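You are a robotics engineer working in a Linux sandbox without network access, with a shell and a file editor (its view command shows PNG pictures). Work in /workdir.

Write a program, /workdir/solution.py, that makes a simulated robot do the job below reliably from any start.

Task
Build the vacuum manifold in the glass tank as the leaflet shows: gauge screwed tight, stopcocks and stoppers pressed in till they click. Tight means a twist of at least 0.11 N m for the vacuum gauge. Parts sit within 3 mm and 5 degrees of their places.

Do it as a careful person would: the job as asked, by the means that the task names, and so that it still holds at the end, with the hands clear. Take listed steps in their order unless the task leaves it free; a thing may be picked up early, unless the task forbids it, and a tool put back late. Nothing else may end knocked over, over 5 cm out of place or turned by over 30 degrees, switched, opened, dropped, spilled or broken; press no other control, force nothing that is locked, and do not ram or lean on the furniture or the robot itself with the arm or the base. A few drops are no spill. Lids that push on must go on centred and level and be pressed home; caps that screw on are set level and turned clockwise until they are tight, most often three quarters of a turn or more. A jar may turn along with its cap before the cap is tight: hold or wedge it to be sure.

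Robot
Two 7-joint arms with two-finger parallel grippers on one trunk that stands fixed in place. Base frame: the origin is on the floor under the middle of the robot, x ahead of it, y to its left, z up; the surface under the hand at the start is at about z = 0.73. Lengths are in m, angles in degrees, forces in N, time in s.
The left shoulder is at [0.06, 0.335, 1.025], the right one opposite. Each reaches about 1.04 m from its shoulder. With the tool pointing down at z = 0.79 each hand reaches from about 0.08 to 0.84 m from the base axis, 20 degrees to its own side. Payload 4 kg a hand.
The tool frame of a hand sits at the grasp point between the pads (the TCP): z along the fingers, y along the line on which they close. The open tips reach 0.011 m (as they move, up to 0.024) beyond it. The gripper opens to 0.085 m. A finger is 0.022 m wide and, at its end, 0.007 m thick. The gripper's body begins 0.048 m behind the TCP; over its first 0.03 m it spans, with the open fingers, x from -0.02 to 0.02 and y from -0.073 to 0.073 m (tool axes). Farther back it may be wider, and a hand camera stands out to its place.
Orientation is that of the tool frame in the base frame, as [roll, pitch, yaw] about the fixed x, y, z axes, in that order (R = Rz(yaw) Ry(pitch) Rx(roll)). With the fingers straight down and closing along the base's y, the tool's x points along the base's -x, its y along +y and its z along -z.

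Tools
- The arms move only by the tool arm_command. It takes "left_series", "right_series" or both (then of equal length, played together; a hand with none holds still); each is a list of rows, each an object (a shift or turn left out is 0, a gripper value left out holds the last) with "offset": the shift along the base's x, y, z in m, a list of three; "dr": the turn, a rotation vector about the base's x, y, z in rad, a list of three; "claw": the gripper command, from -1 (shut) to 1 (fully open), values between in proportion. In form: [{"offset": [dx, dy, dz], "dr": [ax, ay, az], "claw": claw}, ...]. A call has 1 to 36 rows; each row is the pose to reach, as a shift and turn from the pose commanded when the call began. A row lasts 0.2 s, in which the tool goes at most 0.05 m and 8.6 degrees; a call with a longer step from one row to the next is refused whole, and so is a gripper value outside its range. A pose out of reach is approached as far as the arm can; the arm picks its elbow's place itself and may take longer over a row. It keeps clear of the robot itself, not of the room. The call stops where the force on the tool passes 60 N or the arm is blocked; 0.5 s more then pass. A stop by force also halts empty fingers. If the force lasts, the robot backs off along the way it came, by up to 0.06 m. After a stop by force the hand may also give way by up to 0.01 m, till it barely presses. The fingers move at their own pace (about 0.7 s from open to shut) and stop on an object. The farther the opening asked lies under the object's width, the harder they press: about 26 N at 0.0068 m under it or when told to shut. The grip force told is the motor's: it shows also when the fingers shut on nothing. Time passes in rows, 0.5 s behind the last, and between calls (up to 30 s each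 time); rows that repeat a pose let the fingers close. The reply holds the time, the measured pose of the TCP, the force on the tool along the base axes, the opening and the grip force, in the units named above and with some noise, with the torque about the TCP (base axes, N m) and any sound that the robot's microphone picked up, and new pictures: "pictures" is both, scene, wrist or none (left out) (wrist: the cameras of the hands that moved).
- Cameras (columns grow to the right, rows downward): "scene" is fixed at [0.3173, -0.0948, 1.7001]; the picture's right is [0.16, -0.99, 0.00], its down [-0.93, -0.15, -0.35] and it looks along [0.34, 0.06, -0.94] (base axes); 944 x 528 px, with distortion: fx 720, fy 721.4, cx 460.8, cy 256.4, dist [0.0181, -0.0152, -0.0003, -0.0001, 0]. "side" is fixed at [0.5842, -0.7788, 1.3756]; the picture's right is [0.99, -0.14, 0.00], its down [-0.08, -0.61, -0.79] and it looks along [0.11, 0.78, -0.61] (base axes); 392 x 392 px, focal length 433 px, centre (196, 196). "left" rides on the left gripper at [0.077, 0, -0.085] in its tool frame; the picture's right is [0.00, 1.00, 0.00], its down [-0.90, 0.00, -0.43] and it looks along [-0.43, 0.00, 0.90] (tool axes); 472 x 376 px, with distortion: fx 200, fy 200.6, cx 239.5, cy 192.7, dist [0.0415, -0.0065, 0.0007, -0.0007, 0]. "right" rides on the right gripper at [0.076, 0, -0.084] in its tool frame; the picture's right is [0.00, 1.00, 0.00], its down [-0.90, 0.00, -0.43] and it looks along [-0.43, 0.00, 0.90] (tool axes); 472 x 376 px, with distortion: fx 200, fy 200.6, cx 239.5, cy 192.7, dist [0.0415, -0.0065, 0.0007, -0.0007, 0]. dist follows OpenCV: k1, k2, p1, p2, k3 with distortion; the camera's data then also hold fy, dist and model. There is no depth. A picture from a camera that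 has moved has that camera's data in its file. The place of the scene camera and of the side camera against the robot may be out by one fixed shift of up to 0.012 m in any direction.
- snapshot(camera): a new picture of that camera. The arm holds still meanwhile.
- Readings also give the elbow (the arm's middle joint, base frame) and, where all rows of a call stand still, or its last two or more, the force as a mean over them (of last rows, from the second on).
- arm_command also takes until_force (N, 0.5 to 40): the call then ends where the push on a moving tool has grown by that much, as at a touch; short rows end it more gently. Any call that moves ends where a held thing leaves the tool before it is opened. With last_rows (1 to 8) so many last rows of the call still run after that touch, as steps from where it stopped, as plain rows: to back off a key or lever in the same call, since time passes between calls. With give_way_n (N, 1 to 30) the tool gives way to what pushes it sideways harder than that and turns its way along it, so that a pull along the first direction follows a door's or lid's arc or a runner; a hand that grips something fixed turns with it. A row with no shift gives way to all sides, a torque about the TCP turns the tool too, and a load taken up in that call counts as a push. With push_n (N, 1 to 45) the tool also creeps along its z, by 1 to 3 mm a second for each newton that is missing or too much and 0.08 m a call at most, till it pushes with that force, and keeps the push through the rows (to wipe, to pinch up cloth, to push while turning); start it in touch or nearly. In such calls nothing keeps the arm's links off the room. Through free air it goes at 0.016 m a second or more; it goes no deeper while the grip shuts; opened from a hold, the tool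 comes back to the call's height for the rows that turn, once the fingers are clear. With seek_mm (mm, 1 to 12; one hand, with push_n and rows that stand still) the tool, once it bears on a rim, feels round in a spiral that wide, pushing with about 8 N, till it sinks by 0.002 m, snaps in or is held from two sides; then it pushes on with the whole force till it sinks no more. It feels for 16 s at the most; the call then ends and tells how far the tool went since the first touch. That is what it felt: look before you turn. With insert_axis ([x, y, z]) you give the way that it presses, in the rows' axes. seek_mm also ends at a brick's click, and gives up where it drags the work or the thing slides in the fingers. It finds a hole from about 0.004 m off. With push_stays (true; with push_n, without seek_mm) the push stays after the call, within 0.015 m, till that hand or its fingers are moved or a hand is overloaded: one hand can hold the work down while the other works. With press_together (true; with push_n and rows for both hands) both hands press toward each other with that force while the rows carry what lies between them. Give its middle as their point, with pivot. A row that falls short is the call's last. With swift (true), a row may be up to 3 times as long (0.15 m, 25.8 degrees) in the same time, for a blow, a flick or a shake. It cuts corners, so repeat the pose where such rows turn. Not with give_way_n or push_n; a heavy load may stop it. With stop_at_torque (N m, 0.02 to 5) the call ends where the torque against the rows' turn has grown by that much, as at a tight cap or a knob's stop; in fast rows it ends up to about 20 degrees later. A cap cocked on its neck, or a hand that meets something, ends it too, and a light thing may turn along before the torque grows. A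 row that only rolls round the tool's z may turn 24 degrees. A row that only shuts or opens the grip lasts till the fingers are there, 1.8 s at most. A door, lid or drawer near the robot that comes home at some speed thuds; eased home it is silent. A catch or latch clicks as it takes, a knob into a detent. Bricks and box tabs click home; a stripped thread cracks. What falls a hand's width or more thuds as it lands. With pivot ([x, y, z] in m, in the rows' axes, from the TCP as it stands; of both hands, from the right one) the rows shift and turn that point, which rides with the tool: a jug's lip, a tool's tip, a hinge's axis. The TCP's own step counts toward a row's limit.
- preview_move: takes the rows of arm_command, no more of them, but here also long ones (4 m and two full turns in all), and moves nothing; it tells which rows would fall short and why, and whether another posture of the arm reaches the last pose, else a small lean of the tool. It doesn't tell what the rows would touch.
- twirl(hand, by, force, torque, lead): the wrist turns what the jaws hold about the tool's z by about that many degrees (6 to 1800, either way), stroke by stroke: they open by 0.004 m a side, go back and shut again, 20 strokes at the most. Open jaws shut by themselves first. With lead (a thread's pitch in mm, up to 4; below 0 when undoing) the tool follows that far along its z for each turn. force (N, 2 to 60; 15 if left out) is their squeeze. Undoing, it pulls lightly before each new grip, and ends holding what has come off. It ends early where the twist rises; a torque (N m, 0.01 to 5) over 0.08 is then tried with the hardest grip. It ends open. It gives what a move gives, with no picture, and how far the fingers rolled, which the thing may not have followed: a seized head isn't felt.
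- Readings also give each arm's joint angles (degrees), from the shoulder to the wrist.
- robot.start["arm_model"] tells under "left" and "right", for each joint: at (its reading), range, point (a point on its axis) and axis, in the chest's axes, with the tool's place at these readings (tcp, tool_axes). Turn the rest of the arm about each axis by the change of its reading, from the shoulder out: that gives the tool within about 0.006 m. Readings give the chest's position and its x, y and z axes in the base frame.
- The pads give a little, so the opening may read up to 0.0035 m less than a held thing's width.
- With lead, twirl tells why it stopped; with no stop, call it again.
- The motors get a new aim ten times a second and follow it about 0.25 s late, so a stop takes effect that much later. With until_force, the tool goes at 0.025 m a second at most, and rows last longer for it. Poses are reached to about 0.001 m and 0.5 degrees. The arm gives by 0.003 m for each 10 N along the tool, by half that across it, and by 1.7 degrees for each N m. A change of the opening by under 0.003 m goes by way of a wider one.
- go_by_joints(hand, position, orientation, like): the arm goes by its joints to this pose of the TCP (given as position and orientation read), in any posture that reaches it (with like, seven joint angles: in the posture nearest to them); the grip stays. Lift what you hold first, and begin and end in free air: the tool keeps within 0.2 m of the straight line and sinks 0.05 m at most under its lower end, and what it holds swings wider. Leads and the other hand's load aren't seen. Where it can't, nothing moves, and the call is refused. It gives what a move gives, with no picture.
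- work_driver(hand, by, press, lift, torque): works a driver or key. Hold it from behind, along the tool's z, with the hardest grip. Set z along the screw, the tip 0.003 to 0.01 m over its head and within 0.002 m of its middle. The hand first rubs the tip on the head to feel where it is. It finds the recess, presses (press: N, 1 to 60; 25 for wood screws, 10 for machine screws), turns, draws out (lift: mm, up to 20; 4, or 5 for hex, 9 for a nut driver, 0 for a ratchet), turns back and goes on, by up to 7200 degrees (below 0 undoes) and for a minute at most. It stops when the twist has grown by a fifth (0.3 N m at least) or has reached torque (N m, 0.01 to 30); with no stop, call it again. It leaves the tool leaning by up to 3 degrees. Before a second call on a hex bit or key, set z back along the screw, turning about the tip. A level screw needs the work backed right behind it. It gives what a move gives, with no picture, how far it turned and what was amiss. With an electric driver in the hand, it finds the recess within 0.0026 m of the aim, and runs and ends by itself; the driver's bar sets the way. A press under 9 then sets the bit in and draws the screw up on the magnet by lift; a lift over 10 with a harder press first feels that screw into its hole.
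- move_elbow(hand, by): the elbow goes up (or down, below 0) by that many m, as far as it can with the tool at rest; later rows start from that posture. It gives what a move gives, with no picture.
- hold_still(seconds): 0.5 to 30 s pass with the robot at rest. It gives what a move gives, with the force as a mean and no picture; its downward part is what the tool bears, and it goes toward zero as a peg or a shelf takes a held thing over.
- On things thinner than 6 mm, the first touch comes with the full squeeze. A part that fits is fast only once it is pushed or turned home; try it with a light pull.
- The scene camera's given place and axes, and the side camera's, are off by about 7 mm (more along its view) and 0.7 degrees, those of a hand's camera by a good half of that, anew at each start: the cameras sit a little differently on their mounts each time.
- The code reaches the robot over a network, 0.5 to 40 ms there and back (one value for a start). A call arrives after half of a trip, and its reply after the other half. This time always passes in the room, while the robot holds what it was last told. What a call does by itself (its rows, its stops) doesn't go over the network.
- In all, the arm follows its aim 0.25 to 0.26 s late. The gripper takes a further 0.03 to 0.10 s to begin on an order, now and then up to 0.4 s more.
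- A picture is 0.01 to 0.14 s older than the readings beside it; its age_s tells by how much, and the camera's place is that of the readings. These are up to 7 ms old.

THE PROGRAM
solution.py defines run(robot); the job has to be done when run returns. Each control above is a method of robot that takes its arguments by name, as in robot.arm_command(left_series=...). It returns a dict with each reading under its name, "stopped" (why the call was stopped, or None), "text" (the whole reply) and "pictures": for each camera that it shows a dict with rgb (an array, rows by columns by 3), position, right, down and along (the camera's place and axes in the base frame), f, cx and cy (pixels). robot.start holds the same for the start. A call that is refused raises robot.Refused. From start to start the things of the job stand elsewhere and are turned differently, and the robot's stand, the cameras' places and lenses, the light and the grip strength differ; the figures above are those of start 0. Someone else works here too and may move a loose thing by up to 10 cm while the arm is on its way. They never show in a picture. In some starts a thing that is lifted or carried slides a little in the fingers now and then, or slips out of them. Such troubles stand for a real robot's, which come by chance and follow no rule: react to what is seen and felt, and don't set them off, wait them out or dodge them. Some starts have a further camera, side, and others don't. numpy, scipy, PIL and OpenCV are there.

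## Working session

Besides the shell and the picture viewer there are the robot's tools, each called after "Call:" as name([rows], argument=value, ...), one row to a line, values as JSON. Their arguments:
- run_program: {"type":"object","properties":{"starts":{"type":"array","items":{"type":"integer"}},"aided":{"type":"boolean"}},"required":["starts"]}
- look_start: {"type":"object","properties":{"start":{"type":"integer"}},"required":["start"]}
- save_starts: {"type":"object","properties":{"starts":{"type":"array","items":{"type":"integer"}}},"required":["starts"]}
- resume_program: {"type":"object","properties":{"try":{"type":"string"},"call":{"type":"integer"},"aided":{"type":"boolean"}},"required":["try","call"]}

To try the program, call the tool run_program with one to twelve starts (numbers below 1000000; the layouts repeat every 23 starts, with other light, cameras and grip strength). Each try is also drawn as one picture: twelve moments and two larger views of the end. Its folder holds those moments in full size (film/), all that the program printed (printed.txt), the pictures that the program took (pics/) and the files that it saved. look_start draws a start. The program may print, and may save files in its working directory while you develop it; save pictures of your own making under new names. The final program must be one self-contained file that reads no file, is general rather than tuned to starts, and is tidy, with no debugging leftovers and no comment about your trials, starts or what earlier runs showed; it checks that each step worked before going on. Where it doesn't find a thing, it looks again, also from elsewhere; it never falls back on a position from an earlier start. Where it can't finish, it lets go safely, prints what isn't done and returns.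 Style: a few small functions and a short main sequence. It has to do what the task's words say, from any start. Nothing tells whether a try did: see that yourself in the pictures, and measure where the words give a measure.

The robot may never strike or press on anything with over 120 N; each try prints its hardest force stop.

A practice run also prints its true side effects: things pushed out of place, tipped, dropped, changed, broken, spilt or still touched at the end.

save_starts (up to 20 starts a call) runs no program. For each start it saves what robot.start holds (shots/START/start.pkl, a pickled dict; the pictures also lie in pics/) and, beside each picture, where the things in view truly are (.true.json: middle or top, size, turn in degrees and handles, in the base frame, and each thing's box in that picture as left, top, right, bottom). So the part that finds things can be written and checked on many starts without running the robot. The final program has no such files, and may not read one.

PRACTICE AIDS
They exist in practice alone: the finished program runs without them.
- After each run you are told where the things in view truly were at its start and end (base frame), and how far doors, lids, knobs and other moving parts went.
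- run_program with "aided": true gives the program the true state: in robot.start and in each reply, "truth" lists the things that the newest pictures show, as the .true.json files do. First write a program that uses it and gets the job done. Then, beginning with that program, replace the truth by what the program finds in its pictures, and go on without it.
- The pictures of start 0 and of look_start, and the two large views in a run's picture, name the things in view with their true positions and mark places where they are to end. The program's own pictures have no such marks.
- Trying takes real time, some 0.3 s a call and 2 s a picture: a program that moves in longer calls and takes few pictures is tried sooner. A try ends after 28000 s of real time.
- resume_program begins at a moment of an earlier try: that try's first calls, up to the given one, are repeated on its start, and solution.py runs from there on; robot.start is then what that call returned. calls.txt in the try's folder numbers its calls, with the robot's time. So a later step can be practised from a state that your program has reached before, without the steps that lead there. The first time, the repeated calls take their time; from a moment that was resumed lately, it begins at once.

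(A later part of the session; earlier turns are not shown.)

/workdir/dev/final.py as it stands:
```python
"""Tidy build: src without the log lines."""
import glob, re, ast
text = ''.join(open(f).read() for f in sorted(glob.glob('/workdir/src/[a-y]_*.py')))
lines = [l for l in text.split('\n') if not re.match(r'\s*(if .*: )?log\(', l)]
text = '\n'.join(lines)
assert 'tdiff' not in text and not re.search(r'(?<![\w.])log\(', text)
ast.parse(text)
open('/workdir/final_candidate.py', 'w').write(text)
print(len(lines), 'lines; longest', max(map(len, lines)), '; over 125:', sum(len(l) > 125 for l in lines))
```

```bash
cd /workdir && cat src/f_arm.py src/g_look.py
```

```text
# ---------------------------------------------------------------- moving an arm

UPPER_ARM, FOREARM, WRIST, REACH = 421, 314.5, 310, 718
PARKING, PARKED_JOINTS = (390, 570, 1005), (-25, 16, 0, 95, 0, 68)
DOWN = np.diag([-1, 1, -1])


class Trouble(Exception):
    """A step did not work, and these things may no longer be where they were."""

    def __init__(self, message, *doubted):
        super().__init__(message)
        self.doubted = doubted


def attitude(spin, lean):
    """The tool's axes: fingers down, spun about the vertical, then leaning by a level vector of degrees."""
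    return turn(np.cross(lean, Z)) @ turn(np.multiply.outer(spin, Z)) @ DOWN


def paced(poses, step, angle=8):
    """Poses along the way through these, at most a step and an angle apart; the first is left out."""
    shift, turning = gap(poses[:-1], poses[1:])
    times = np.r_[0, np.cumsum(np.maximum(norm(shift) / step, norm(turning) / angle) + 1e-6)]
    ticks = spread(0, times[-1], 1)[1:]
    return frame(np.transpose([np.interp(ticks, times, poses[:, i, 3]) for i in range(3)]),
                 Slerp(times, Rotation.from_matrix(poses[:, :3, :3]))(ticks).as_matrix())


class Arm:
    def __init__(self, robot, hand):
        self.robot, self.hand, self.side = robot, hand, HANDS[hand]
        self.shoulder = np.array(robot.start['chest position']) * 1000 + [60, 335 * self.side, 0]
        self.camera, self.load, self.hold = None, None, None
        self.parked, self.blind, self.clicks = False, False, 0
        self.read(robot.start)
        self.socket = inv(self.pose) @ camera_pose(robot.start['pictures'][hand])

    def read(self, reply):
        """Take in a reply. The load, if there is one, moves with the hand, as hold tells."""
        place, angles, opening, self.force, self.torque, self.joints = (
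            np.array(reply[f'{self.hand}_{name}'])
            for name in ('position', 'orientation', 'grip_width', 'ft_force', 'wrist_torque', 'joint angles'))
        self.pose = frame(place * 1000, Rotation.from_euler('xyz', angles, degrees=True).as_matrix())
        self.opening, self.stopped, self.time = opening * 1000, reply['stopped'], reply['time_s']
        heard = ' '.join(re.findall(r'heard:.*', reply['text']))
        self.clicks += heard.count('snap') - heard.count('pop')
        if self.load:
            self.load.pose = self.pose @ self.hold

    def view(self):
        picture = self.robot.snapshot(camera=self.hand)['pictures'][self.hand]
        mount, tone = (self.camera.mount, self.camera.tone) if self.camera else (np.zeros(6), None)
        view = View(self.hand, picture, self.pose, self.opening, self.socket, mount, tone)
        view.valid &= not self.blind
        return view

    def watch_load(self, view):
        """Follow the load if it has slid or tipped in the fingers."""
        held, views = Thing(self.load.kind, self.hold), [view.in_hand()]
        pads, up, long = Z * (fingertip(self.opening) - 6), self.pose[2, :3], not held.shape.small
        spin = self.hold[:3, 2] * (5 if held.kind == 'stopcock' else 0.2 * long)
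        tight, loose = (motions([X * (0.3 + long), Y * 0.15, up * slide], [Y, spin]) for slide in (0.3, 1.5))
        seen = kept = best_fit(held, [(self.hold, tight)], views, [], pads)
        follow_lever(kept, views, [], tight, pads)
        if kept.score < 0.5:
            drops = (0, 3, -3, 6, -6, 9) if abs(unit(held.middle - views[0].eye) @ up) < 0.9 or long else (0,)
            slid = best_fit(held, [(shifted(turned(self.hold, Y * tip, pads), -up * drop), loose) for drop, tip in
                                   lattice(drops, (0, -5, 5, -10, 10, -17, 17, -25, 25))], views, [], pads)
            follow_lever(slid, views, [], tight, pads)
            seen = slid if slid.score > max(kept.score + 0.25, 0.55) else kept
        log('   hold', held.kind, round(kept.score, 2), *(['slid', round(slid.score, 2), round(norm(slid.skin - held.skin).max(), 1), 'TAKEN' * (seen is slid)] if kept.score < 0.5 else []), 'change', *gap(self.hold, seen.pose), 'was', tdiff(self.load), 'is', tdiff(Thing(held.kind, self.pose @ seen.pose)))
        if seen.score > 0.35 and (seen is not kept or held.kind not in ('tube', 'rack')):
            self.hold, self.load.pose = seen.pose, self.pose @ seen.pose

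    def body(self):
        return Thing('hand', self.pose, hand_shape(round(self.opening)))

    def outline(self):
        """Points on the hand and its load, in the tool's frame."""
        skin = hand_shape(round(self.opening)).skin
        return np.r_[skin, apply(self.hold, self.load.shape.skin[::3])] if self.load else skin

    def posture(self, poses, about=160):
        """The way from shoulder to wrist, the lean, and the twist of the wrist away from the arm's bearing."""
        span = poses[..., :3, 3] - WRIST * poses[..., :3, 2] - self.shoulder
        lean = unit(poses[..., :3, 2] * [1, 1, 0]) * (180 - tilt(poses))[..., None]
        spin = np.degrees(np.arctan2(-poses[..., 1, 0] - poses[..., 0, 1], poses[..., 1, 1] - poses[..., 0, 0]))
        return span, lean, (self.side * (spin - bearing(span)) - about + 180) % 360 + about - 180

    def stance(self, place, lean, twist):
        span = place - WRIST * attitude(0, lean)[..., 2] - self.shoulder
        return frame(place, attitude(bearing(span) + self.side * twist, lean))

    def strain(self, poses):
        """How near the poses are to the arm's limits: 0 is easy, beyond 1 is out of reach."""
        span, _, twist = self.posture(poses)
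        far, along = norm(span), poses[..., :3, 2]
        slope = np.arcsin(span[..., 2] / far) - np.arccos(np.clip(
            (far ** 2 + FOREARM ** 2 - UPPER_ARM ** 2) / (2 * far * FOREARM), -1, 1))
        bend = np.degrees(slope - np.arctan2(along[..., 2], np.sum(along * heading(bearing(span)), -1)))
        return np.max([0 * far, 1 + (far - REACH) / 60, (400 - far) / 80, (bend - 97) / 13, (30 - bend) / 20,
                       (np.abs(twist - 160) - 125) / 25, (-self.side * span[..., 1] - 400) / 130], 0)

    def drawn_in(self, poses, least):
        """The poses moved toward the shoulder by so much, or by more where they are out of reach."""
        span = self.posture(poses)[0]
        excess = norm(span[:, :2]) - np.sqrt(np.maximum(REACH ** 2 - span[:, 2] ** 2, 300 ** 2))
        return shifted(poses, -heading(bearing(span)) * np.maximum(excess, least)[:, None])

    def shaft(self, pose, start, end):
        """Poses straight above this one from one height to another, drawn in where they are out of reach."""
        return self.drawn_in(shifted(pose, np.outer(spread(start, end, 15), Z)), 0)

    def route(self, goal, relief, start=None):
        """Poses that lead the hand and its load up, over all that is in the way, and down to the goal."""
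        ends, outline = np.array([self.pose if start is None else start, goal]), self.outline()
        about = np.clip(165 - self.joints[6], 90, 250) if start is None else 160
        span, lean, twist = self.posture(ends, np.array([about, 160]))
        spin = bearing(span) + self.side * twist
        effort = max(norm(gap(*ends)[0]) / 15, (np.ptp(spin) + norm(lean[1] - lean[0])) / 6, 1)
        shares = np.c_[spread(1, 0, 1 / effort), spread(0, 1, 1 / effort)]
        poses = frame(shares @ ends[:, :3, 3], attitude(shares @ spin, shares @ lean))
        for _ in range(15):
            rise = np.maximum(relief.depth(apply(poses, outline)) + 15, 0)
            heights = poses[:, 2, 3] + ndimage.maximum_filter1d(rise * (rise < 380), 3)
            poses[:, 2, 3] = np.minimum(np.maximum.accumulate(heights), np.maximum.accumulate(heights[::-1])[::-1])
            poses = self.drawn_in(poses, 15 * ndimage.maximum_filter1d(rise >= 380, 5))
            if rise.max() < 1:
                break
        up, down = poses[[0, -1], 2, 3] - ends[:, 2, 3]
        return np.concatenate([self.shaft(ends[0], 0, up)[1:], poses, self.shaft(goal, down, 0)[:-1], [goal]])

    def rows(self, poses):
        rows, last = [], 0 * Z
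        for shift, turning in zip(*gap(self.pose, np.array(poses))):
            last = min(turning, turning - 360 * unit(turning), key=lambda option: norm(option - last))
            rows.append({'offset': list(shift / 1000), 'dr': list(np.radians(last))})
        return rows

    def manages(self, poses):
        """Whether the arm can go through these poses from where it is."""
        some = poses[np.unique(np.int_(np.linspace(0, len(poses) - 1, 36)))]
        try:
            reply = self.robot.preview_move(**{f'{self.hand}_series': self.rows(some)})
        except self.robot.Refused:
            return False
        return 'every row is in reach' in reply['text']

    def command(self, poses, opening=None, **options):
        rows = self.rows(poses)
        if opening is not None:
            rows[0]['claw'] = opening / 42.5 - 1
        self.parked = False
        try:
            reply = self.robot.arm_command(**{f'{self.hand}_series': rows}, **options)
        except self.robot.Refused as reason:
            raise Trouble(f'a move was refused ({reason})') from reason
        self.read(reply)
        if 'out of reach' in reply['text'] and norm(np.array(gap(self.pose, poses[-1]))).max() > 4:
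            self.stopped = 'out of reach'
        if not self.load and re.search('stopped in row 1 .*left the tool', reply['text']):
            self.command(poses, opening, **options)
        if self.load and self.opening < GRIPS[self.load.kind].width - 6:
            lost, self.load = self.load, None
            if self.opening > 3:
                self.unload()
            raise Trouble(f'the {lost.kind} slipped in the fingers', lost)

    def follow(self, poses, step=40, opening=None, **options):
        """Go through the poses; returns whether something stopped the hand."""
        rows = paced(np.array([self.pose, *poses]), step)
        for part in batches(np.r_[rows, rows[-1:]], 33):
            self.command([*paced(np.array([self.pose, part[0]]), 48, 8.5), *part[1:]], opening, **options)
            if self.stopped:
                return True
        return False

    def go(self, poses, step=40, opening=None, **options):
        if self.follow(poses, step, opening, **options):
            raise Trouble(f'the {self.hand} hand was stopped on its way', self.body())

    def rise(self, height, step=12):
        self.go(self.shaft(self.pose, 0, height)[1:], step)

    def unload(self):
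        """Lower what the fingers hold till it touches something, and let go of it."""
        self.load = None
        self.follow([shifted(self.pose, Z * min(TABLE + 27 - self.pose[2, 3], 0))], 4, until_force=3)
        self.grip(min(self.opening + 20, 85))
        self.rise(60)

    def awkward(self):
        """Whether the arm has wound itself into a posture near the ends of its joints."""
        return self.joints[1] < -5 or np.any(np.abs(self.joints[:6]) > (110, 110, 100, 140, 100, 112))

    def tidy_posture(self):
        """Bring the elbow and wrist of a parked arm back to their usual posture."""
        if np.abs(self.joints[1:6] - PARKED_JOINTS[1:]).max() > 50:
            angles = Rotation.from_matrix(self.pose[:3, :3]).as_euler('xyz', degrees=True)
            with contextlib.suppress(self.robot.Refused):
                self.read(self.robot.go_by_joints(hand=self.hand, position=list(self.pose[:3, 3] / 1000),
                                                  orientation=list(angles), like=[*PARKED_JOINTS, self.joints[6]]))

    def settle(self, pose, within=0.6, tries=3):
        """Take out the error that a move has left."""
        for _ in range(tries):
            shift, turning = gap(self.pose, pose)
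            if norm(shift[:2]) < within and abs(shift[2]) < 1.2 and norm(turning) < 0.5 or norm(self.force) > 7:
                break
            self.go([pose], 10)

    def grip(self, opening):
        self.command([self.pose], opening)

# ---------------------------------------------------------------- looking round

OUTLOOKS = [((480, 230, 950), (0, 0, 0), 30), ((560, 40, 930), (20, 0, 0), 45), ((590, 100, 945), (22, -12, 0), 120),
            ((610, 50, 945), (36, 0, 0), 215), ((520, 130, 930), (10, 0, 0), 215), ((560, 100, 940), (20, 15, 0), 290)]
PARTS = ['tank', 'rack', 'gasket', 'cover', 'tube stand', 'parts stand', 'gauge', *CARTRIDGES,
         *['tube', 'stopcock', 'stopper'] * 4]
OVERHEAD, GLARE = TABLE + 85, np.log(225)


class Bench:
    """The two arms, and the things known on the table in front of them, the leaflet first."""

    def __init__(self, robot):
        self.arms = [Arm(robot, hand) for hand in HANDS]
        self.things, self.confirmed, self.blocked, self.stirred = [], set(), [], False
        self.wall, self.beside, self.room = TABLE, TABLE, None

    def the(self, kind):
        return next((thing for thing in self.things if thing.kind == kind), None)

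    def loose(self):
        loads = [arm.load for arm in self.arms]
        return [thing for thing in self.things[1:] if not thing.base and thing not in loads]

    def others(self, *things):
        return [thing for thing in self.things if thing not in things]

    def riders(self, thing):
        """The parts that have been fitted to a thing, and those fitted to them."""
        return [rider for part in self.things if part.base is thing for rider in (part, *self.riders(part))]

    def move(self, thing, pose):
        thing.pose = pose
        for rider in self.riders(thing):
            rider.pose = rider.seat.goal

    def missing(self):
        return list((Counter(PARTS) - Counter(thing.kind for thing in self.things)).elements())

    def relief(self, arm, floor=OVERHEAD):
        """What this arm has to pass over, with room for unknown things up to the floor."""
        hands = [other.body() for other in self.arms if other is not arm]
        return Relief(self.others(arm.load) + hands, np.maximum(self.beside, floor))

    def travel(self, arm, goal, opening=None):
        """Take the hand to the goal; the other hand makes way."""
        self.park(*[other for other in self.arms if other is not arm])
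        if arm.awkward():
            self.park(arm)
        arm.go(arm.route(goal, self.relief(arm)), opening=opening)

    def park(self, arm):
        if not arm.parked:
            goal = arm.stance(np.multiply(PARKING, (1, arm.side, 1)), 0 * Z, np.clip(165 - arm.joints[6], 60, 200))
            arm.follow(arm.route(goal, self.relief(arm)))
            arm.tidy_posture()
            arm.parked = True

    def first_look(self):
        """Views of the table from a few fixed, high poses; they tell how the cameras sit and where the leaflet is."""
        views = []
        for arm in self.arms:
            for place, lean, twist in OUTLOOKS:
                mirror = np.array([1, arm.side, 1])
                self.travel(arm, arm.stance(place * mirror, lean * mirror, twist))
                views.append(arm.view())
            arm.camera, tone = views[-1], usual_table_tone(views[-len(OUTLOOKS):])
            for view in views[-len(OUTLOOKS):]:
                view.tone = tone
        self.things = [find_leaflet(views, calibrate(views))]
        self.wall, self.beside = surroundings(self.things[0])
        self.room = Relief(self.things, self.beside)
        return views

    def usable(self, views):
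        """The views, less those of a camera so overexposed that it is better to rely on the other one alone."""
        dimmer, brighter = sorted(self.arms, key=lambda arm: arm.camera.tone[0])
        brighter.blind = brighter.camera.tone[0] > GLARE > dimmer.camera.tone[0]
        brighter.camera.valid &= not brighter.blind
        return [view for view in views if view.hand == dimmer.hand or not brighter.blind]

    def viewpoints(self, arm, aims, distance, relief):
        """Poses of the hand, clear of everything, from which its camera has one of the aims in the middle."""
        leans = np.r_[[(0, 0)], lattice((22, 45), (-70, -35, 0, 35, 70))]
        aim, lean, twist = lattice(range(len(aims)), range(len(leans)), (30, 80, 130, 180, 230, 290)).T
        lean = heading(bearing(aims[aim] - arm.shoulder) + leans[lean, 1]) * leans[lean, :1]
        sight = apply(arm.camera.on_hand, np.array([0, -0.2, 0.98]) * distance)
        poses = arm.stance(aims[aim], lean, twist) @ frame(-sight)
        rise = relief.depth(apply(poses, arm.outline()[::2])) + 15
        poses = shifted(poses, Z * np.maximum(rise, 0)[:, None])
        return poses[(arm.strain(poses) < 1) & (rise < 120)]

    def next_view(self, arms, points, need, earlier, distance, floor):
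        """The arm and the pose whose view best adds to what the earlier ones show of the points."""
        some = np.random.default_rng(len(earlier)).choice(len(points), 10, p=need ** 2 / np.sum(need ** 2))
        wide = np.ptp(points, axis=0).max() > distance
        aims = np.r_[[need @ points / need.sum()], points[some] if wide else points[:0]]
        eyes, options = np.array([view.eye for view in earlier] + [1e4 * Z]), []
        for arm in arms:
            poses = self.viewpoints(arm, aims, distance, self.relief(arm, floor))
            cameras = poses @ arm.camera.on_hand
            fresh = ramp(norm(cameras[:, None, :3, 3] - eyes).min(1), 0, distance / 2)
            shift, turning = gap(arm.pose, poses) if len(poses) else (poses[:, 0], poses[:, 0])
            ease = 1 / (1 + norm(shift) / 2000 + norm(turning) / 700 + arm.strain(poses) / 10 + arm.parked / 4)
            gains = np.minimum(arm.camera.worth(points, distance, cameras) * fresh[:, None], need) * ease[:, None]
            blocks = self.things + [other.body() for other in self.arms if other is not arm and not other.parked]
            options += [(gains[i, ~hidden(cameras[i, :3, 3], points, blocks)].sum(), arm, poses[i])
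                        for i in np.argsort(-gains.sum(1))[:30]]
        for gain, arm, pose in sorted(options, key=lambda option: -option[0])[:8]:
            if gain > 0.02 * len(points) and arm.manages(arm.route(pose, self.relief(arm))):
                return arm, pose
        return None, None

    def look_over(self, points, want, distance, floor=OVERHEAD, views=()):
        """Add views, from about this distance, till each point has been seen from as many sides as wanted."""
        views, arms = list(views), [arm for arm in self.arms if not arm.load]
        for arm in self.arms:
            if arm.load:
                self.park(arm)
        for _ in range(24):
            seen = sum(view.worth(points, distance) * ~hidden(view.eye, points, self.things) for view in views)
            need = np.clip(want - seen + np.zeros(len(points)), 0, 1)
            if need.mean() <= 0.03:
                break
            arm, pose = self.next_view(arms, points, need, views, distance, floor)
            if not arm:
                break
            self.travel(arm, pose)
            views.append(arm.view())
        return views

    def find(self, views, points, small, doubted=()):
        """Find the doubted things and the missing ones, either the small or the large, round the points."""
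        stale = [thing for thing in doubted if thing.shape.small == small]
        wanted = [kind for kind in self.missing() if SHAPES[kind].small == small] + [thing.kind for thing in stale]
        unsure = [thing for thing in doubted if thing.shape.small >= small]
        known = self.others(*unsure, *[rider for thing in unsure for rider in self.riders(thing)])
        for new in Search(views, points, known).find(wanted, stale) if wanted else ():
            old = min((t for t in stale if t.kind == new.kind), key=lambda t: norm(t.middle - new.middle), default=None)
            if new.kind == 'tank' and (new.pose[:3, 0] @ old.pose[:3, 0] < 0 if old else faces_back(new, views)):
                new.pose = new.pose @ frame(axes=turn(Z * 180))
            log('   found', new.kind, new.middle, round(tilt(new.pose)), round(new.score, 2), old and gap(old.pose, new.pose)[0], tdiff(new))
            self.stirred |= not old or norm(old.middle - new.middle) > 5
            if old:
                stale.remove(old)
                self.update(old, new)
            else:
                self.things.append(new)
        self.things = self.others(*[thing for thing in stale if not (thing.seat or self.riders(thing))])

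    def update(self, thing, seen):
        """Take in where a thing has been found. A fitted part counts as loose again if it is clearly elsewhere."""
        moved = norm(thing.middle - seen.middle)
        if moved < 3:
            self.confirmed.add(thing)
        if thing.seat and moved > 8 and seen.score > 0.6:
            thing.seat.vacate()
        if not thing.seat:
            thing.score, thing.exact, thing.inspected = seen.score, seen.exact, thing.inspected and moved < 3
            self.move(thing, seen.pose)

    def search(self, points, doubted, want, distance):
        """Look over the points afresh and find there the doubted things and whatever else is missing."""
        views = self.look_over(points, want, distance)
        for small in (False, True) if views else ():
            self.find(views, points, small, doubted)

    def inspect(self, thing):
        """Look at a thing from nearby and settle anew what it is and how it lies."""
        self.search(thing.skin[::len(thing.skin) // 40] + Z, [thing], 1.3 if thing.shape.small else 0.8, 180)
        thing.inspected = True

    def inspect_doubtful(self):
        for thing in self.loose():
            plain = thing.score >= 0.55 and thing.exact and tilt(thing.pose) <= 3
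            if not (plain or thing.inspected or thing.kind == 'tube'):
                self.inspect(thing)

    def company(self, thing):
        """The thing and all that may have moved with it: the stand that it is in, and the parts on or near either."""
        stands = [t for t in self.things if t.kind in STANDS and support(thing.middle + Z * 100, [t]) > TABLE]
        return list({thing, *stands, *[t for t in self.loose() for large in (thing, *stands)
                                       if t.shape.small and norm(t.middle - large.middle) < large.shape.radius]})

    def suspect(self, thing):
        """The thing itself; for a hand that was stopped, what it may have met."""
        if thing.kind != 'hand':
            return thing
        away = {other: KDTree(thing.skin).query(other.skin[::5])[0].min() for other in self.loose()}
        return min((other for other in away if away[other] < 50), key=away.get, default=thing)

    def look_for(self, doubted=()):
        """Find things that are no longer where they were, and any other that is missing."""
        for thing in map(self.suspect, doubted):
            if thing in self.things:
                around = thing.middle * [1, 1, 0] + lattice(spread(-110, 110, 20), spread(-110, 110, 20), [TABLE + 20])
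                self.search(around, self.company(thing), 1.7, 220)
        self.inspect_doubtful()
        for distance in (260, 190):
            if self.missing():
                self.search(table_points(self.things[0], 30), [t for t in self.loose() if t.score < 0.5], 2, distance)
                self.inspect_doubtful()

    def survey(self):
        views = self.usable(self.first_look())
        points = table_points(self.things[0], 30)
        views = self.look_over(points, 3, 300, OVERHEAD + 35, views)
        for small in (False, True):
            self.find(views, points, small)
            refine(views, [thing for thing in self.loose() if thing.score > 0.5])
        log('mounts', *[arm.camera.mount for arm in self.arms])
        self.look_for()

    def showing(self, thing, views):
        points, others = apply(thing.pose, thing.shape.edges[::3, 0]), self.others(thing)
        return [view for view in views if view.shows(points, others).mean() > 0.4]

    def refit(self, thing, views):
        """The thing where the views show it, with how clearly they do; not a number if they cannot tell."""
        seen, views = Thing(thing.kind, thing.pose), self.showing(thing, views)
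        seen.score, slack = np.nan, slack_of(thing, tipping=False)
        if views:
            starts = [(shifted(thing.pose, way), slack) for way in (0 * Z, *3.5 * heading(np.arange(0, 360, 60)))]
            seen = best_fit(thing, starts, views, self.others(thing))
        follow_lever(seen, views, self.others(thing), slack)
        return seen

    def check(self, arm, place, focus):
        """Take a picture, refit the load and the thing in focus to it, and see that the things round the place
        are still there."""
        view, doubted = arm.view(), []
        if arm.load:
            arm.watch_load(view)
        for thing in self.things[1:]:
            near = norm((thing.middle - place)[:2]) < 110 + thing.shape.radius
            if thing is focus or near and thing in self.loose() and thing.kind != 'tube':
                seen = self.refit(thing, [view])
                if thing is focus or seen.score < 0.4: log('   seen', '*' * (thing is focus), thing.kind, round(seen.score, 2), 'was', round(thing.score, 2), gap(thing.pose, seen.pose)[0], round(gap(thing.pose, seen.pose)[1][2], 1), tdiff(seen))
                jump = norm(seen.skin - thing.skin).max() * bool(arm.load)
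                if seen.score < (0.3 - 0.1 * thing.shape.small if thing is not focus else 0.65 if jump > 3.5 else 0.35):
                    doubted += [self.the('tank') if thing.base else thing] * (thing not in self.confirmed)
                    self.confirmed |= {thing} if thing.base else set()
                elif thing is focus and seen.score > 0.75 * (1.5 < jump <= 3.5):
                    self.move(thing, seen.pose)
        if doubted:
            raise Trouble(f'the {doubted[0].kind} was not where it had been', *doubted)
```

```bash
cd /workdir && cat src/j_job.py; cat dev/build.sh dev/m2.py; python3 dev/final.py
```

```text
# ---------------------------------------------------------------- the job

PATIENCE = 3300


def leaflet_seats(tank):
    """The seats of all parts, in the leaflet's order."""
    rack = Seat('rack', tank, frame(Z * 12), 84)
    tubes = [Seat('tube', rack, frame((x, 0, 4)), 42, 11) for x in sorted(PORTS, key=abs, reverse=True)]
    gasket = Seat('gasket', tank, frame(Z * 90), 6, 6)
    cover = Seat('cover', gasket, frame(Z * 6), 5)
    stopcocks = [Seat('stopcock', cover, frame((x, 0, 9)), 9) for x in PORTS]
    cartridges = [Seat(colour, cover, frame((x, 0, 32)), 10) for colour, x in zip(CARTRIDGES, PORTS)]
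    stoppers = [Seat('stopper', below, frame(Z * 63), 7) for below in cartridges]
    return [rack, *tubes, gasket, cover, Seat('gauge', cover, frame(Z * 13), 5), *stopcocks, *cartridges, *stoppers]


def feasible(bench, thing, move):
    arm, start = move.arm, thing.pose @ move.grasp
    end, relief = shifted(move.seat.goal, Z * move.seat.drop) @ move.spin @ move.grasp, bench.relief(arm)
    bench.park(*[other for other in bench.arms if other is not arm])
    return arm.manages(np.r_[arm.route(start, relief), arm.route(end, relief, start)])


def best_move(bench, things, seat, later=(), direct=True):
    """One of the things and the first move that takes it toward the seat, or to a rest if direct is false."""
    planners = [Planner(bench, thing, later) for thing in things]
    for detours in (0, 1, 2, 3)[not direct:1 + 3 * things[0].shape.small]:
        options = [(planner.thing, move) for planner in planners for move in
                   itertools.islice(planner.moves(seat, detours, direct) if detours < 3 else planner.pinches(), 5)]
        for thing, move in sorted(options, key=lambda option: option[1].cost):
            if (move.cost < 12 + 12 * detours or detours > 1 or not thing.shape.small) and feasible(bench, thing, move):
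                log('MOVE', thing.kind, thing.middle, round(tilt(thing.pose)), move.arm.hand + 'PINCH%d' % move.width * (detours == 3), round(move.cost, 1), 'lean', round(180 - tilt(move.grasp)), 'open', move.opening, move.release, 'to', 'seat' if move.seat is seat else (move.seat.base and move.seat.base.kind, move.seat.goal[:3, 3], round(tilt(move.seat.goal))))
                return thing, move
    return things[0], None


def telling_points(shape):
    """Sets of points to look at, one after the other, to tell how a fitted part sits."""
    lever = shape.skin[shape.colours == 'red'][::2] * [1, 1.1, 1]
    return [lever, ring(12, 3) * 12 + Z * 19] if len(lever) else [shape.edges[::6, 0] + Z]


def verify(bench, seats, views):
    """The parts in these seats as they are seen. One that does not show there is looked for elsewhere."""
    def amiss(seat):
        return not (seen[seat].score > 0.35 and norm(gap(seat.goal, seen[seat].pose)[0]) < 3)

    seen = {seat: bench.refit(seat.thing, views) for seat in seats}
    for seat in seats:
        for points in telling_points(seat.thing.shape):
            if amiss(seat) or not seen[seat].exact:
                views = bench.look_over(apply(seat.thing.pose, points), 1.5, 170, views=views)
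                seen[seat] = bench.refit(seat.thing, views)
        log('   placed', seat.kind, round(seen[seat].score, 2), seen[seat].exact, *gap(seat.goal, seen[seat].pose), tdiff(seen[seat]))
        if amiss(seat) and seen[seat].score < 0.45:
            part = seat.thing
            if seen[seat].score < 0.2:
                seat.vacate()
            bench.look_for([part])
            if seat.thing:
                print(f'Not sure: a {seat.kind} does not show clearly in its place, nor anywhere else.')
        elif not seen[seat].exact:
            print('Not sure: the lever of a stopcock does not show clearly.')
    return list(seen.values())


def regrip(bench, move, askew):
    """A move that grips a fitted part anew and turns it by this angle, or as much of it as one grip can do."""
    part, goal = move.seat.thing, move.seat.goal
    onward = Seat(part.kind, None, turned(goal, Z * (np.clip(askew, -40, 40) - askew), goal[:3, 3]))
    for other in itertools.islice(Planner(bench, part).moves(onward, 0), 12 * (part.kind == 'stopcock')):
        if other.arm is move.arm and feasible(bench, part, other):
            return other
    return move._replace(grasp=move.spin @ move.grasp, opening=move.release, seat=onward) if abs(askew) < 30 else None


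def make_sure(bench, move, clicks):
    """See that the part just fitted sits right and that nothing has popped out; else press or turn it again."""
    arm, seat = move.arm, move.seat
    for allowed in (2, 2.5, 2.5, 3, 3, 3.5, 3.5, 4, 4.5):
        seen = verify(bench, [seat], [arm.view()])[0] if seat.thing else None
        if not seat.thing:
            return
        askew = gap(seen.pose, seat.goal)[1][2] * (seat.kind == 'stopcock')
        if abs(askew) < (allowed if seen.exact else 20) and arm.clicks >= clicks:
            return
        seat.thing.pose = seen.pose
        again = regrip(bench, move, askew)
        if not again:
            break
        reseat(bench, seat.thing, again, clicks)
    print(f'Not done: a {seat.kind} is not squarely clicked in.')


def carry(bench, thing, move):
    """Take the thing to the move's seat; if it will not go in, put it back."""
    arm, seat = move.arm, move.seat
    take(bench, thing, move)
    origin, clicks = Seat(thing.kind, None, thing.pose, sunk(thing, bench.things), final=False), arm.clicks
    arm.rise(origin.depth + 20)
    for attempt in range(4 if seat.base else 1):
        try:
            place(bench, move)
            break
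        except Trouble as trouble:
            log('TROUBLE', trouble)
            if not arm.load:
                raise
            doubted = trouble.doubted or [bench.the('tank') if seat.final else seat.footing] * (attempt == 1)
            bench.look_for(doubted)
    else:
        bench.blocked.append(seat.goal[:3, 3])
        place(bench, move._replace(seat=origin, spin=frame(), release=move.opening))
        raise Trouble(f'the {thing.kind} did not go in', thing, *doubted)
    bench.confirmed.clear()
    if seat.final and seat.kind != 'tube':
        persist(bench, make_sure, move, clicks + (seat.kind in CLICKS), tries=4)
    elif not seat.final:
        seen = bench.refit(thing, [arm.view()])
        if not (tilt(seat.goal) < 1 and seen.score > 0.5 and seen.exact):
            bench.inspect(thing)


def set_aside(bench, thing, seats):
    """Move a small part to where it is in nobody's way and can be fetched in its turn."""
    seat = next(seat for seat in seats if seat.kind == thing.kind and not seat.thing)
    later = [Thing(s.kind, s.goal) for s in seats[:seats.index(seat)] if not s.thing]
    same = sorted((t for t in bench.loose() if t.kind == thing.kind), key=lambda t: norm(t.middle - thing.middle))
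    thing, move = best_move(bench, same[:1], seat, later, False) if same else (thing, None)
    if not move:
        raise Trouble(f'there is no way to move the {thing.kind} aside', thing)
    carry(bench, thing, move)


def hemmed_in(bench, thing, seats):
    """Whether the part will be much harder to grip in its turn, with the manifold half built, than it is now."""
    last = max(i for i, seat in enumerate(seats) if seat.kind == thing.kind)
    earlier = [Thing(seat.kind, seat.goal) for seat in seats[:last]]
    gone = {t.kind for t in earlier} - {thing.kind}
    planner = Planner(bench, thing)
    then = Relief([t for t in planner.others if t.kind not in gone] + earlier, bench.wall)
    return np.min(planner.own + planner.table(thing.pose, then)) > np.clip(planner.pickups.min() + 2, 5.5, 20)


def overhanging(bench, thing):
    """The small parts that reach over a large one."""
    inner = apply(thing.pose, thing.shape.skin - thing.shape.normals * 1.5)
    return [other for other in bench.loose() if other is not thing and other.shape.small and not thing.shape.small
            and norm(other.middle - thing.middle) < 130 and Relief([other], 0).depth(inner, 0) > 0]


def neighbours(bench, thing, within=70):
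    """The small parts round a thing, the nearest first."""
    away = {other: KDTree(thing.skin).query(other.middle)[0] for other in bench.loose()
            if other is not thing and other.shape.small and other.kind != 'tube'}
    return sorted((other for other in away if away[other] < within), key=away.get)


def endangered(bench, thing, move):
    """The standing parts, easy to take away, that a thing may topple as it swings round in a slanting grip."""
    return [other for other in neighbours(bench, thing, 45) if move.width > GRIPS[thing.kind].width + 8
            and tilt(other.pose) < 1 and Planner(bench, other).pickups.min() < 8]


def advance(bench, seat, seats):
    """Make one move toward filling the seat."""
    things = [thing for thing in bench.loose() if thing.kind == seat.kind]
    if not things:
        raise Trouble(f'no {seat.kind} was found')
    thing, obstacles = things[0], overhanging(bench, things[0])
    if not obstacles:
        thing, move = best_move(bench, things, seat)
        obstacles = endangered(bench, thing, move) if move else neighbours(bench, thing)
        if move and not obstacles:
            return carry(bench, thing, move)
    if not obstacles:
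        raise Trouble(f'there is no way to take the {seat.kind} to its place', thing)
    set_aside(bench, obstacles[0], seats)


def fill(bench, seat, seats):
    if seat.kind == 'gauge':
        bench.look_for()
    for _ in range(8):
        if not seat.thing:
            advance(bench, seat, seats)
    if not seat.thing:
        raise Trouble(f'the {seat.kind} did not reach its place')
    if seat.kind == 'gauge' and not seat.done:
        screw_in(bench, seat.thing)
        seat.offset = shifted(seat.offset, -Z * THREAD)
        seat.thing.pose = seat.goal
    seat.done = True


def persist(bench, step, *arguments, tries=9):
    """Try a step till it works or PATIENCE seconds have passed, looking after each trouble for what may have moved."""
    trouble = None
    for _ in range(tries):
        try:
            if trouble:
                bench.look_for(trouble.doubted)
            return step(bench, *arguments)
        except Trouble as error:
            trouble = error
            log('TROUBLE', trouble)
            free_hands(bench)
            if max(arm.time for arm in bench.arms) > PATIENCE:
                break
    raise trouble


def free_hands(bench):
    """Set down gently whatever a hand still holds."""
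    for arm in bench.arms:
        with contextlib.suppress(Trouble):
            if arm.load and arm.load.seat:
                let_go(arm, arm.opening + 15, 45)
            elif arm.load:
                spot = next(Planner(bench, arm.load).free_spots(1), arm.load.middle)
                bench.travel(arm, shifted(arm.pose, spot - arm.load.middle + Z * 100))
                arm.unload()


def clear_the_way(bench, seats):
    """Set aside the small parts that the growing manifold would hem in, the easiest first."""
    parts = [thing for thing in bench.loose()
             if thing.shape.small and thing.kind != 'tube' and hemmed_in(bench, thing, seats)]
    for thing in sorted(parts, key=lambda part: Planner(bench, part).pickups.min()):
        with contextlib.suppress(Trouble):
            persist(bench, set_aside, thing, seats, tries=4)
    bench.stirred = False


def last_look(bench, seats):
    tops = [seat for seat in seats if seat.kind == 'stopper' and seat.thing]
    verify(bench, tops, bench.look_over(np.concatenate([seat.thing.skin[::9] + Z for seat in tops]), 1, 200))


def assemble(bench, seats):
    """Fill the seats in their order, look over the finished manifold, and fit again what has come off."""
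    for _ in range(3):
        for seat in seats:
            if bench.stirred:
                clear_the_way(bench, seats)
            if not (seat.thing and seat.done):
                persist(bench, fill, seat, seats)
        persist(bench, last_look, seats, tries=2)
        if all(seat.thing for seat in seats):
            return
    raise Trouble('a stopper did not stay in')


def run(robot):
    bench, seats = Bench(robot), []
    try:
        persist(bench, Bench.survey, tries=2)
        if not bench.the('tank'):
            raise Trouble('the tank was not found')
        seats = leaflet_seats(bench.the('tank'))
        assemble(bench, seats)
    except Exception as trouble:
        log(traceback.format_exc())
        free_hands(bench)
        undone = [seat.kind for seat in seats if not (seat.thing and seat.done)]
        print(f'Not finished: {trouble}. Not done:', ', '.join(undone) or ('the last check' if seats else 'all'))
    for arm in bench.arms:
        with contextlib.suppress(Trouble):
            bench.park(arm)
#!/bin/bash
cd /workdir; cat src/[a-y]_*.py dev/debug.py dev/$1.py > solution.py; python3 -m py_compile solution.py && wc -l solution.py
RESUME = None
_fill, _run = fill, run
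def fill(bench, seat, seats):
    if not seat.thing: checkpoint(bench, seats)
    _fill(bench, seat, seats)
def patch(b, seats):
    for a in b.arms: a.__dict__.setdefault('clicks', 0)
    for t in b.things: t.__dict__.setdefault('exact', True)
    for s in seats: s.__dict__.setdefault('done', bool(s.thing))
def run(robot):
    spy = Spy(robot)
    try:
        if RESUME:
            b, seats = restore(RESUME, spy); patch(b, seats)
            if 'before' in globals(): before(b, seats)
            persist(b, assemble, seats, tries=2)
            for a in b.arms: b.park(a)
        else: _run(spy)
    except Exception: log(traceback.format_exc()); print('EXC', traceback.format_exc()[-200:])
    log('END'); print('real', round(time.time() - _t0)); save()
2181 lines; longest 120 ; over 125: 0
```

```bash
cd /workdir && python3 -m pyflakes final_candidate.py 2>&1 | head; grep -c time_s final_candidate.py; grep -m2 -n "go_by_joints" runs/053_start1*/calls.txt | head -3; cp final_candidate.py dev/tidy_054.py; bash dev/build.sh m2
```

```text
python3.13: No module named pyflakes
1
runs/053_start157/calls.txt:15:15 23.6 s go_by_joints
runs/053_start157/calls.txt:527:527 945.8 s go_by_joints
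runs/053_start158/calls.txt:135:135 249.1 s go_by_joints
2279 solution.py
```

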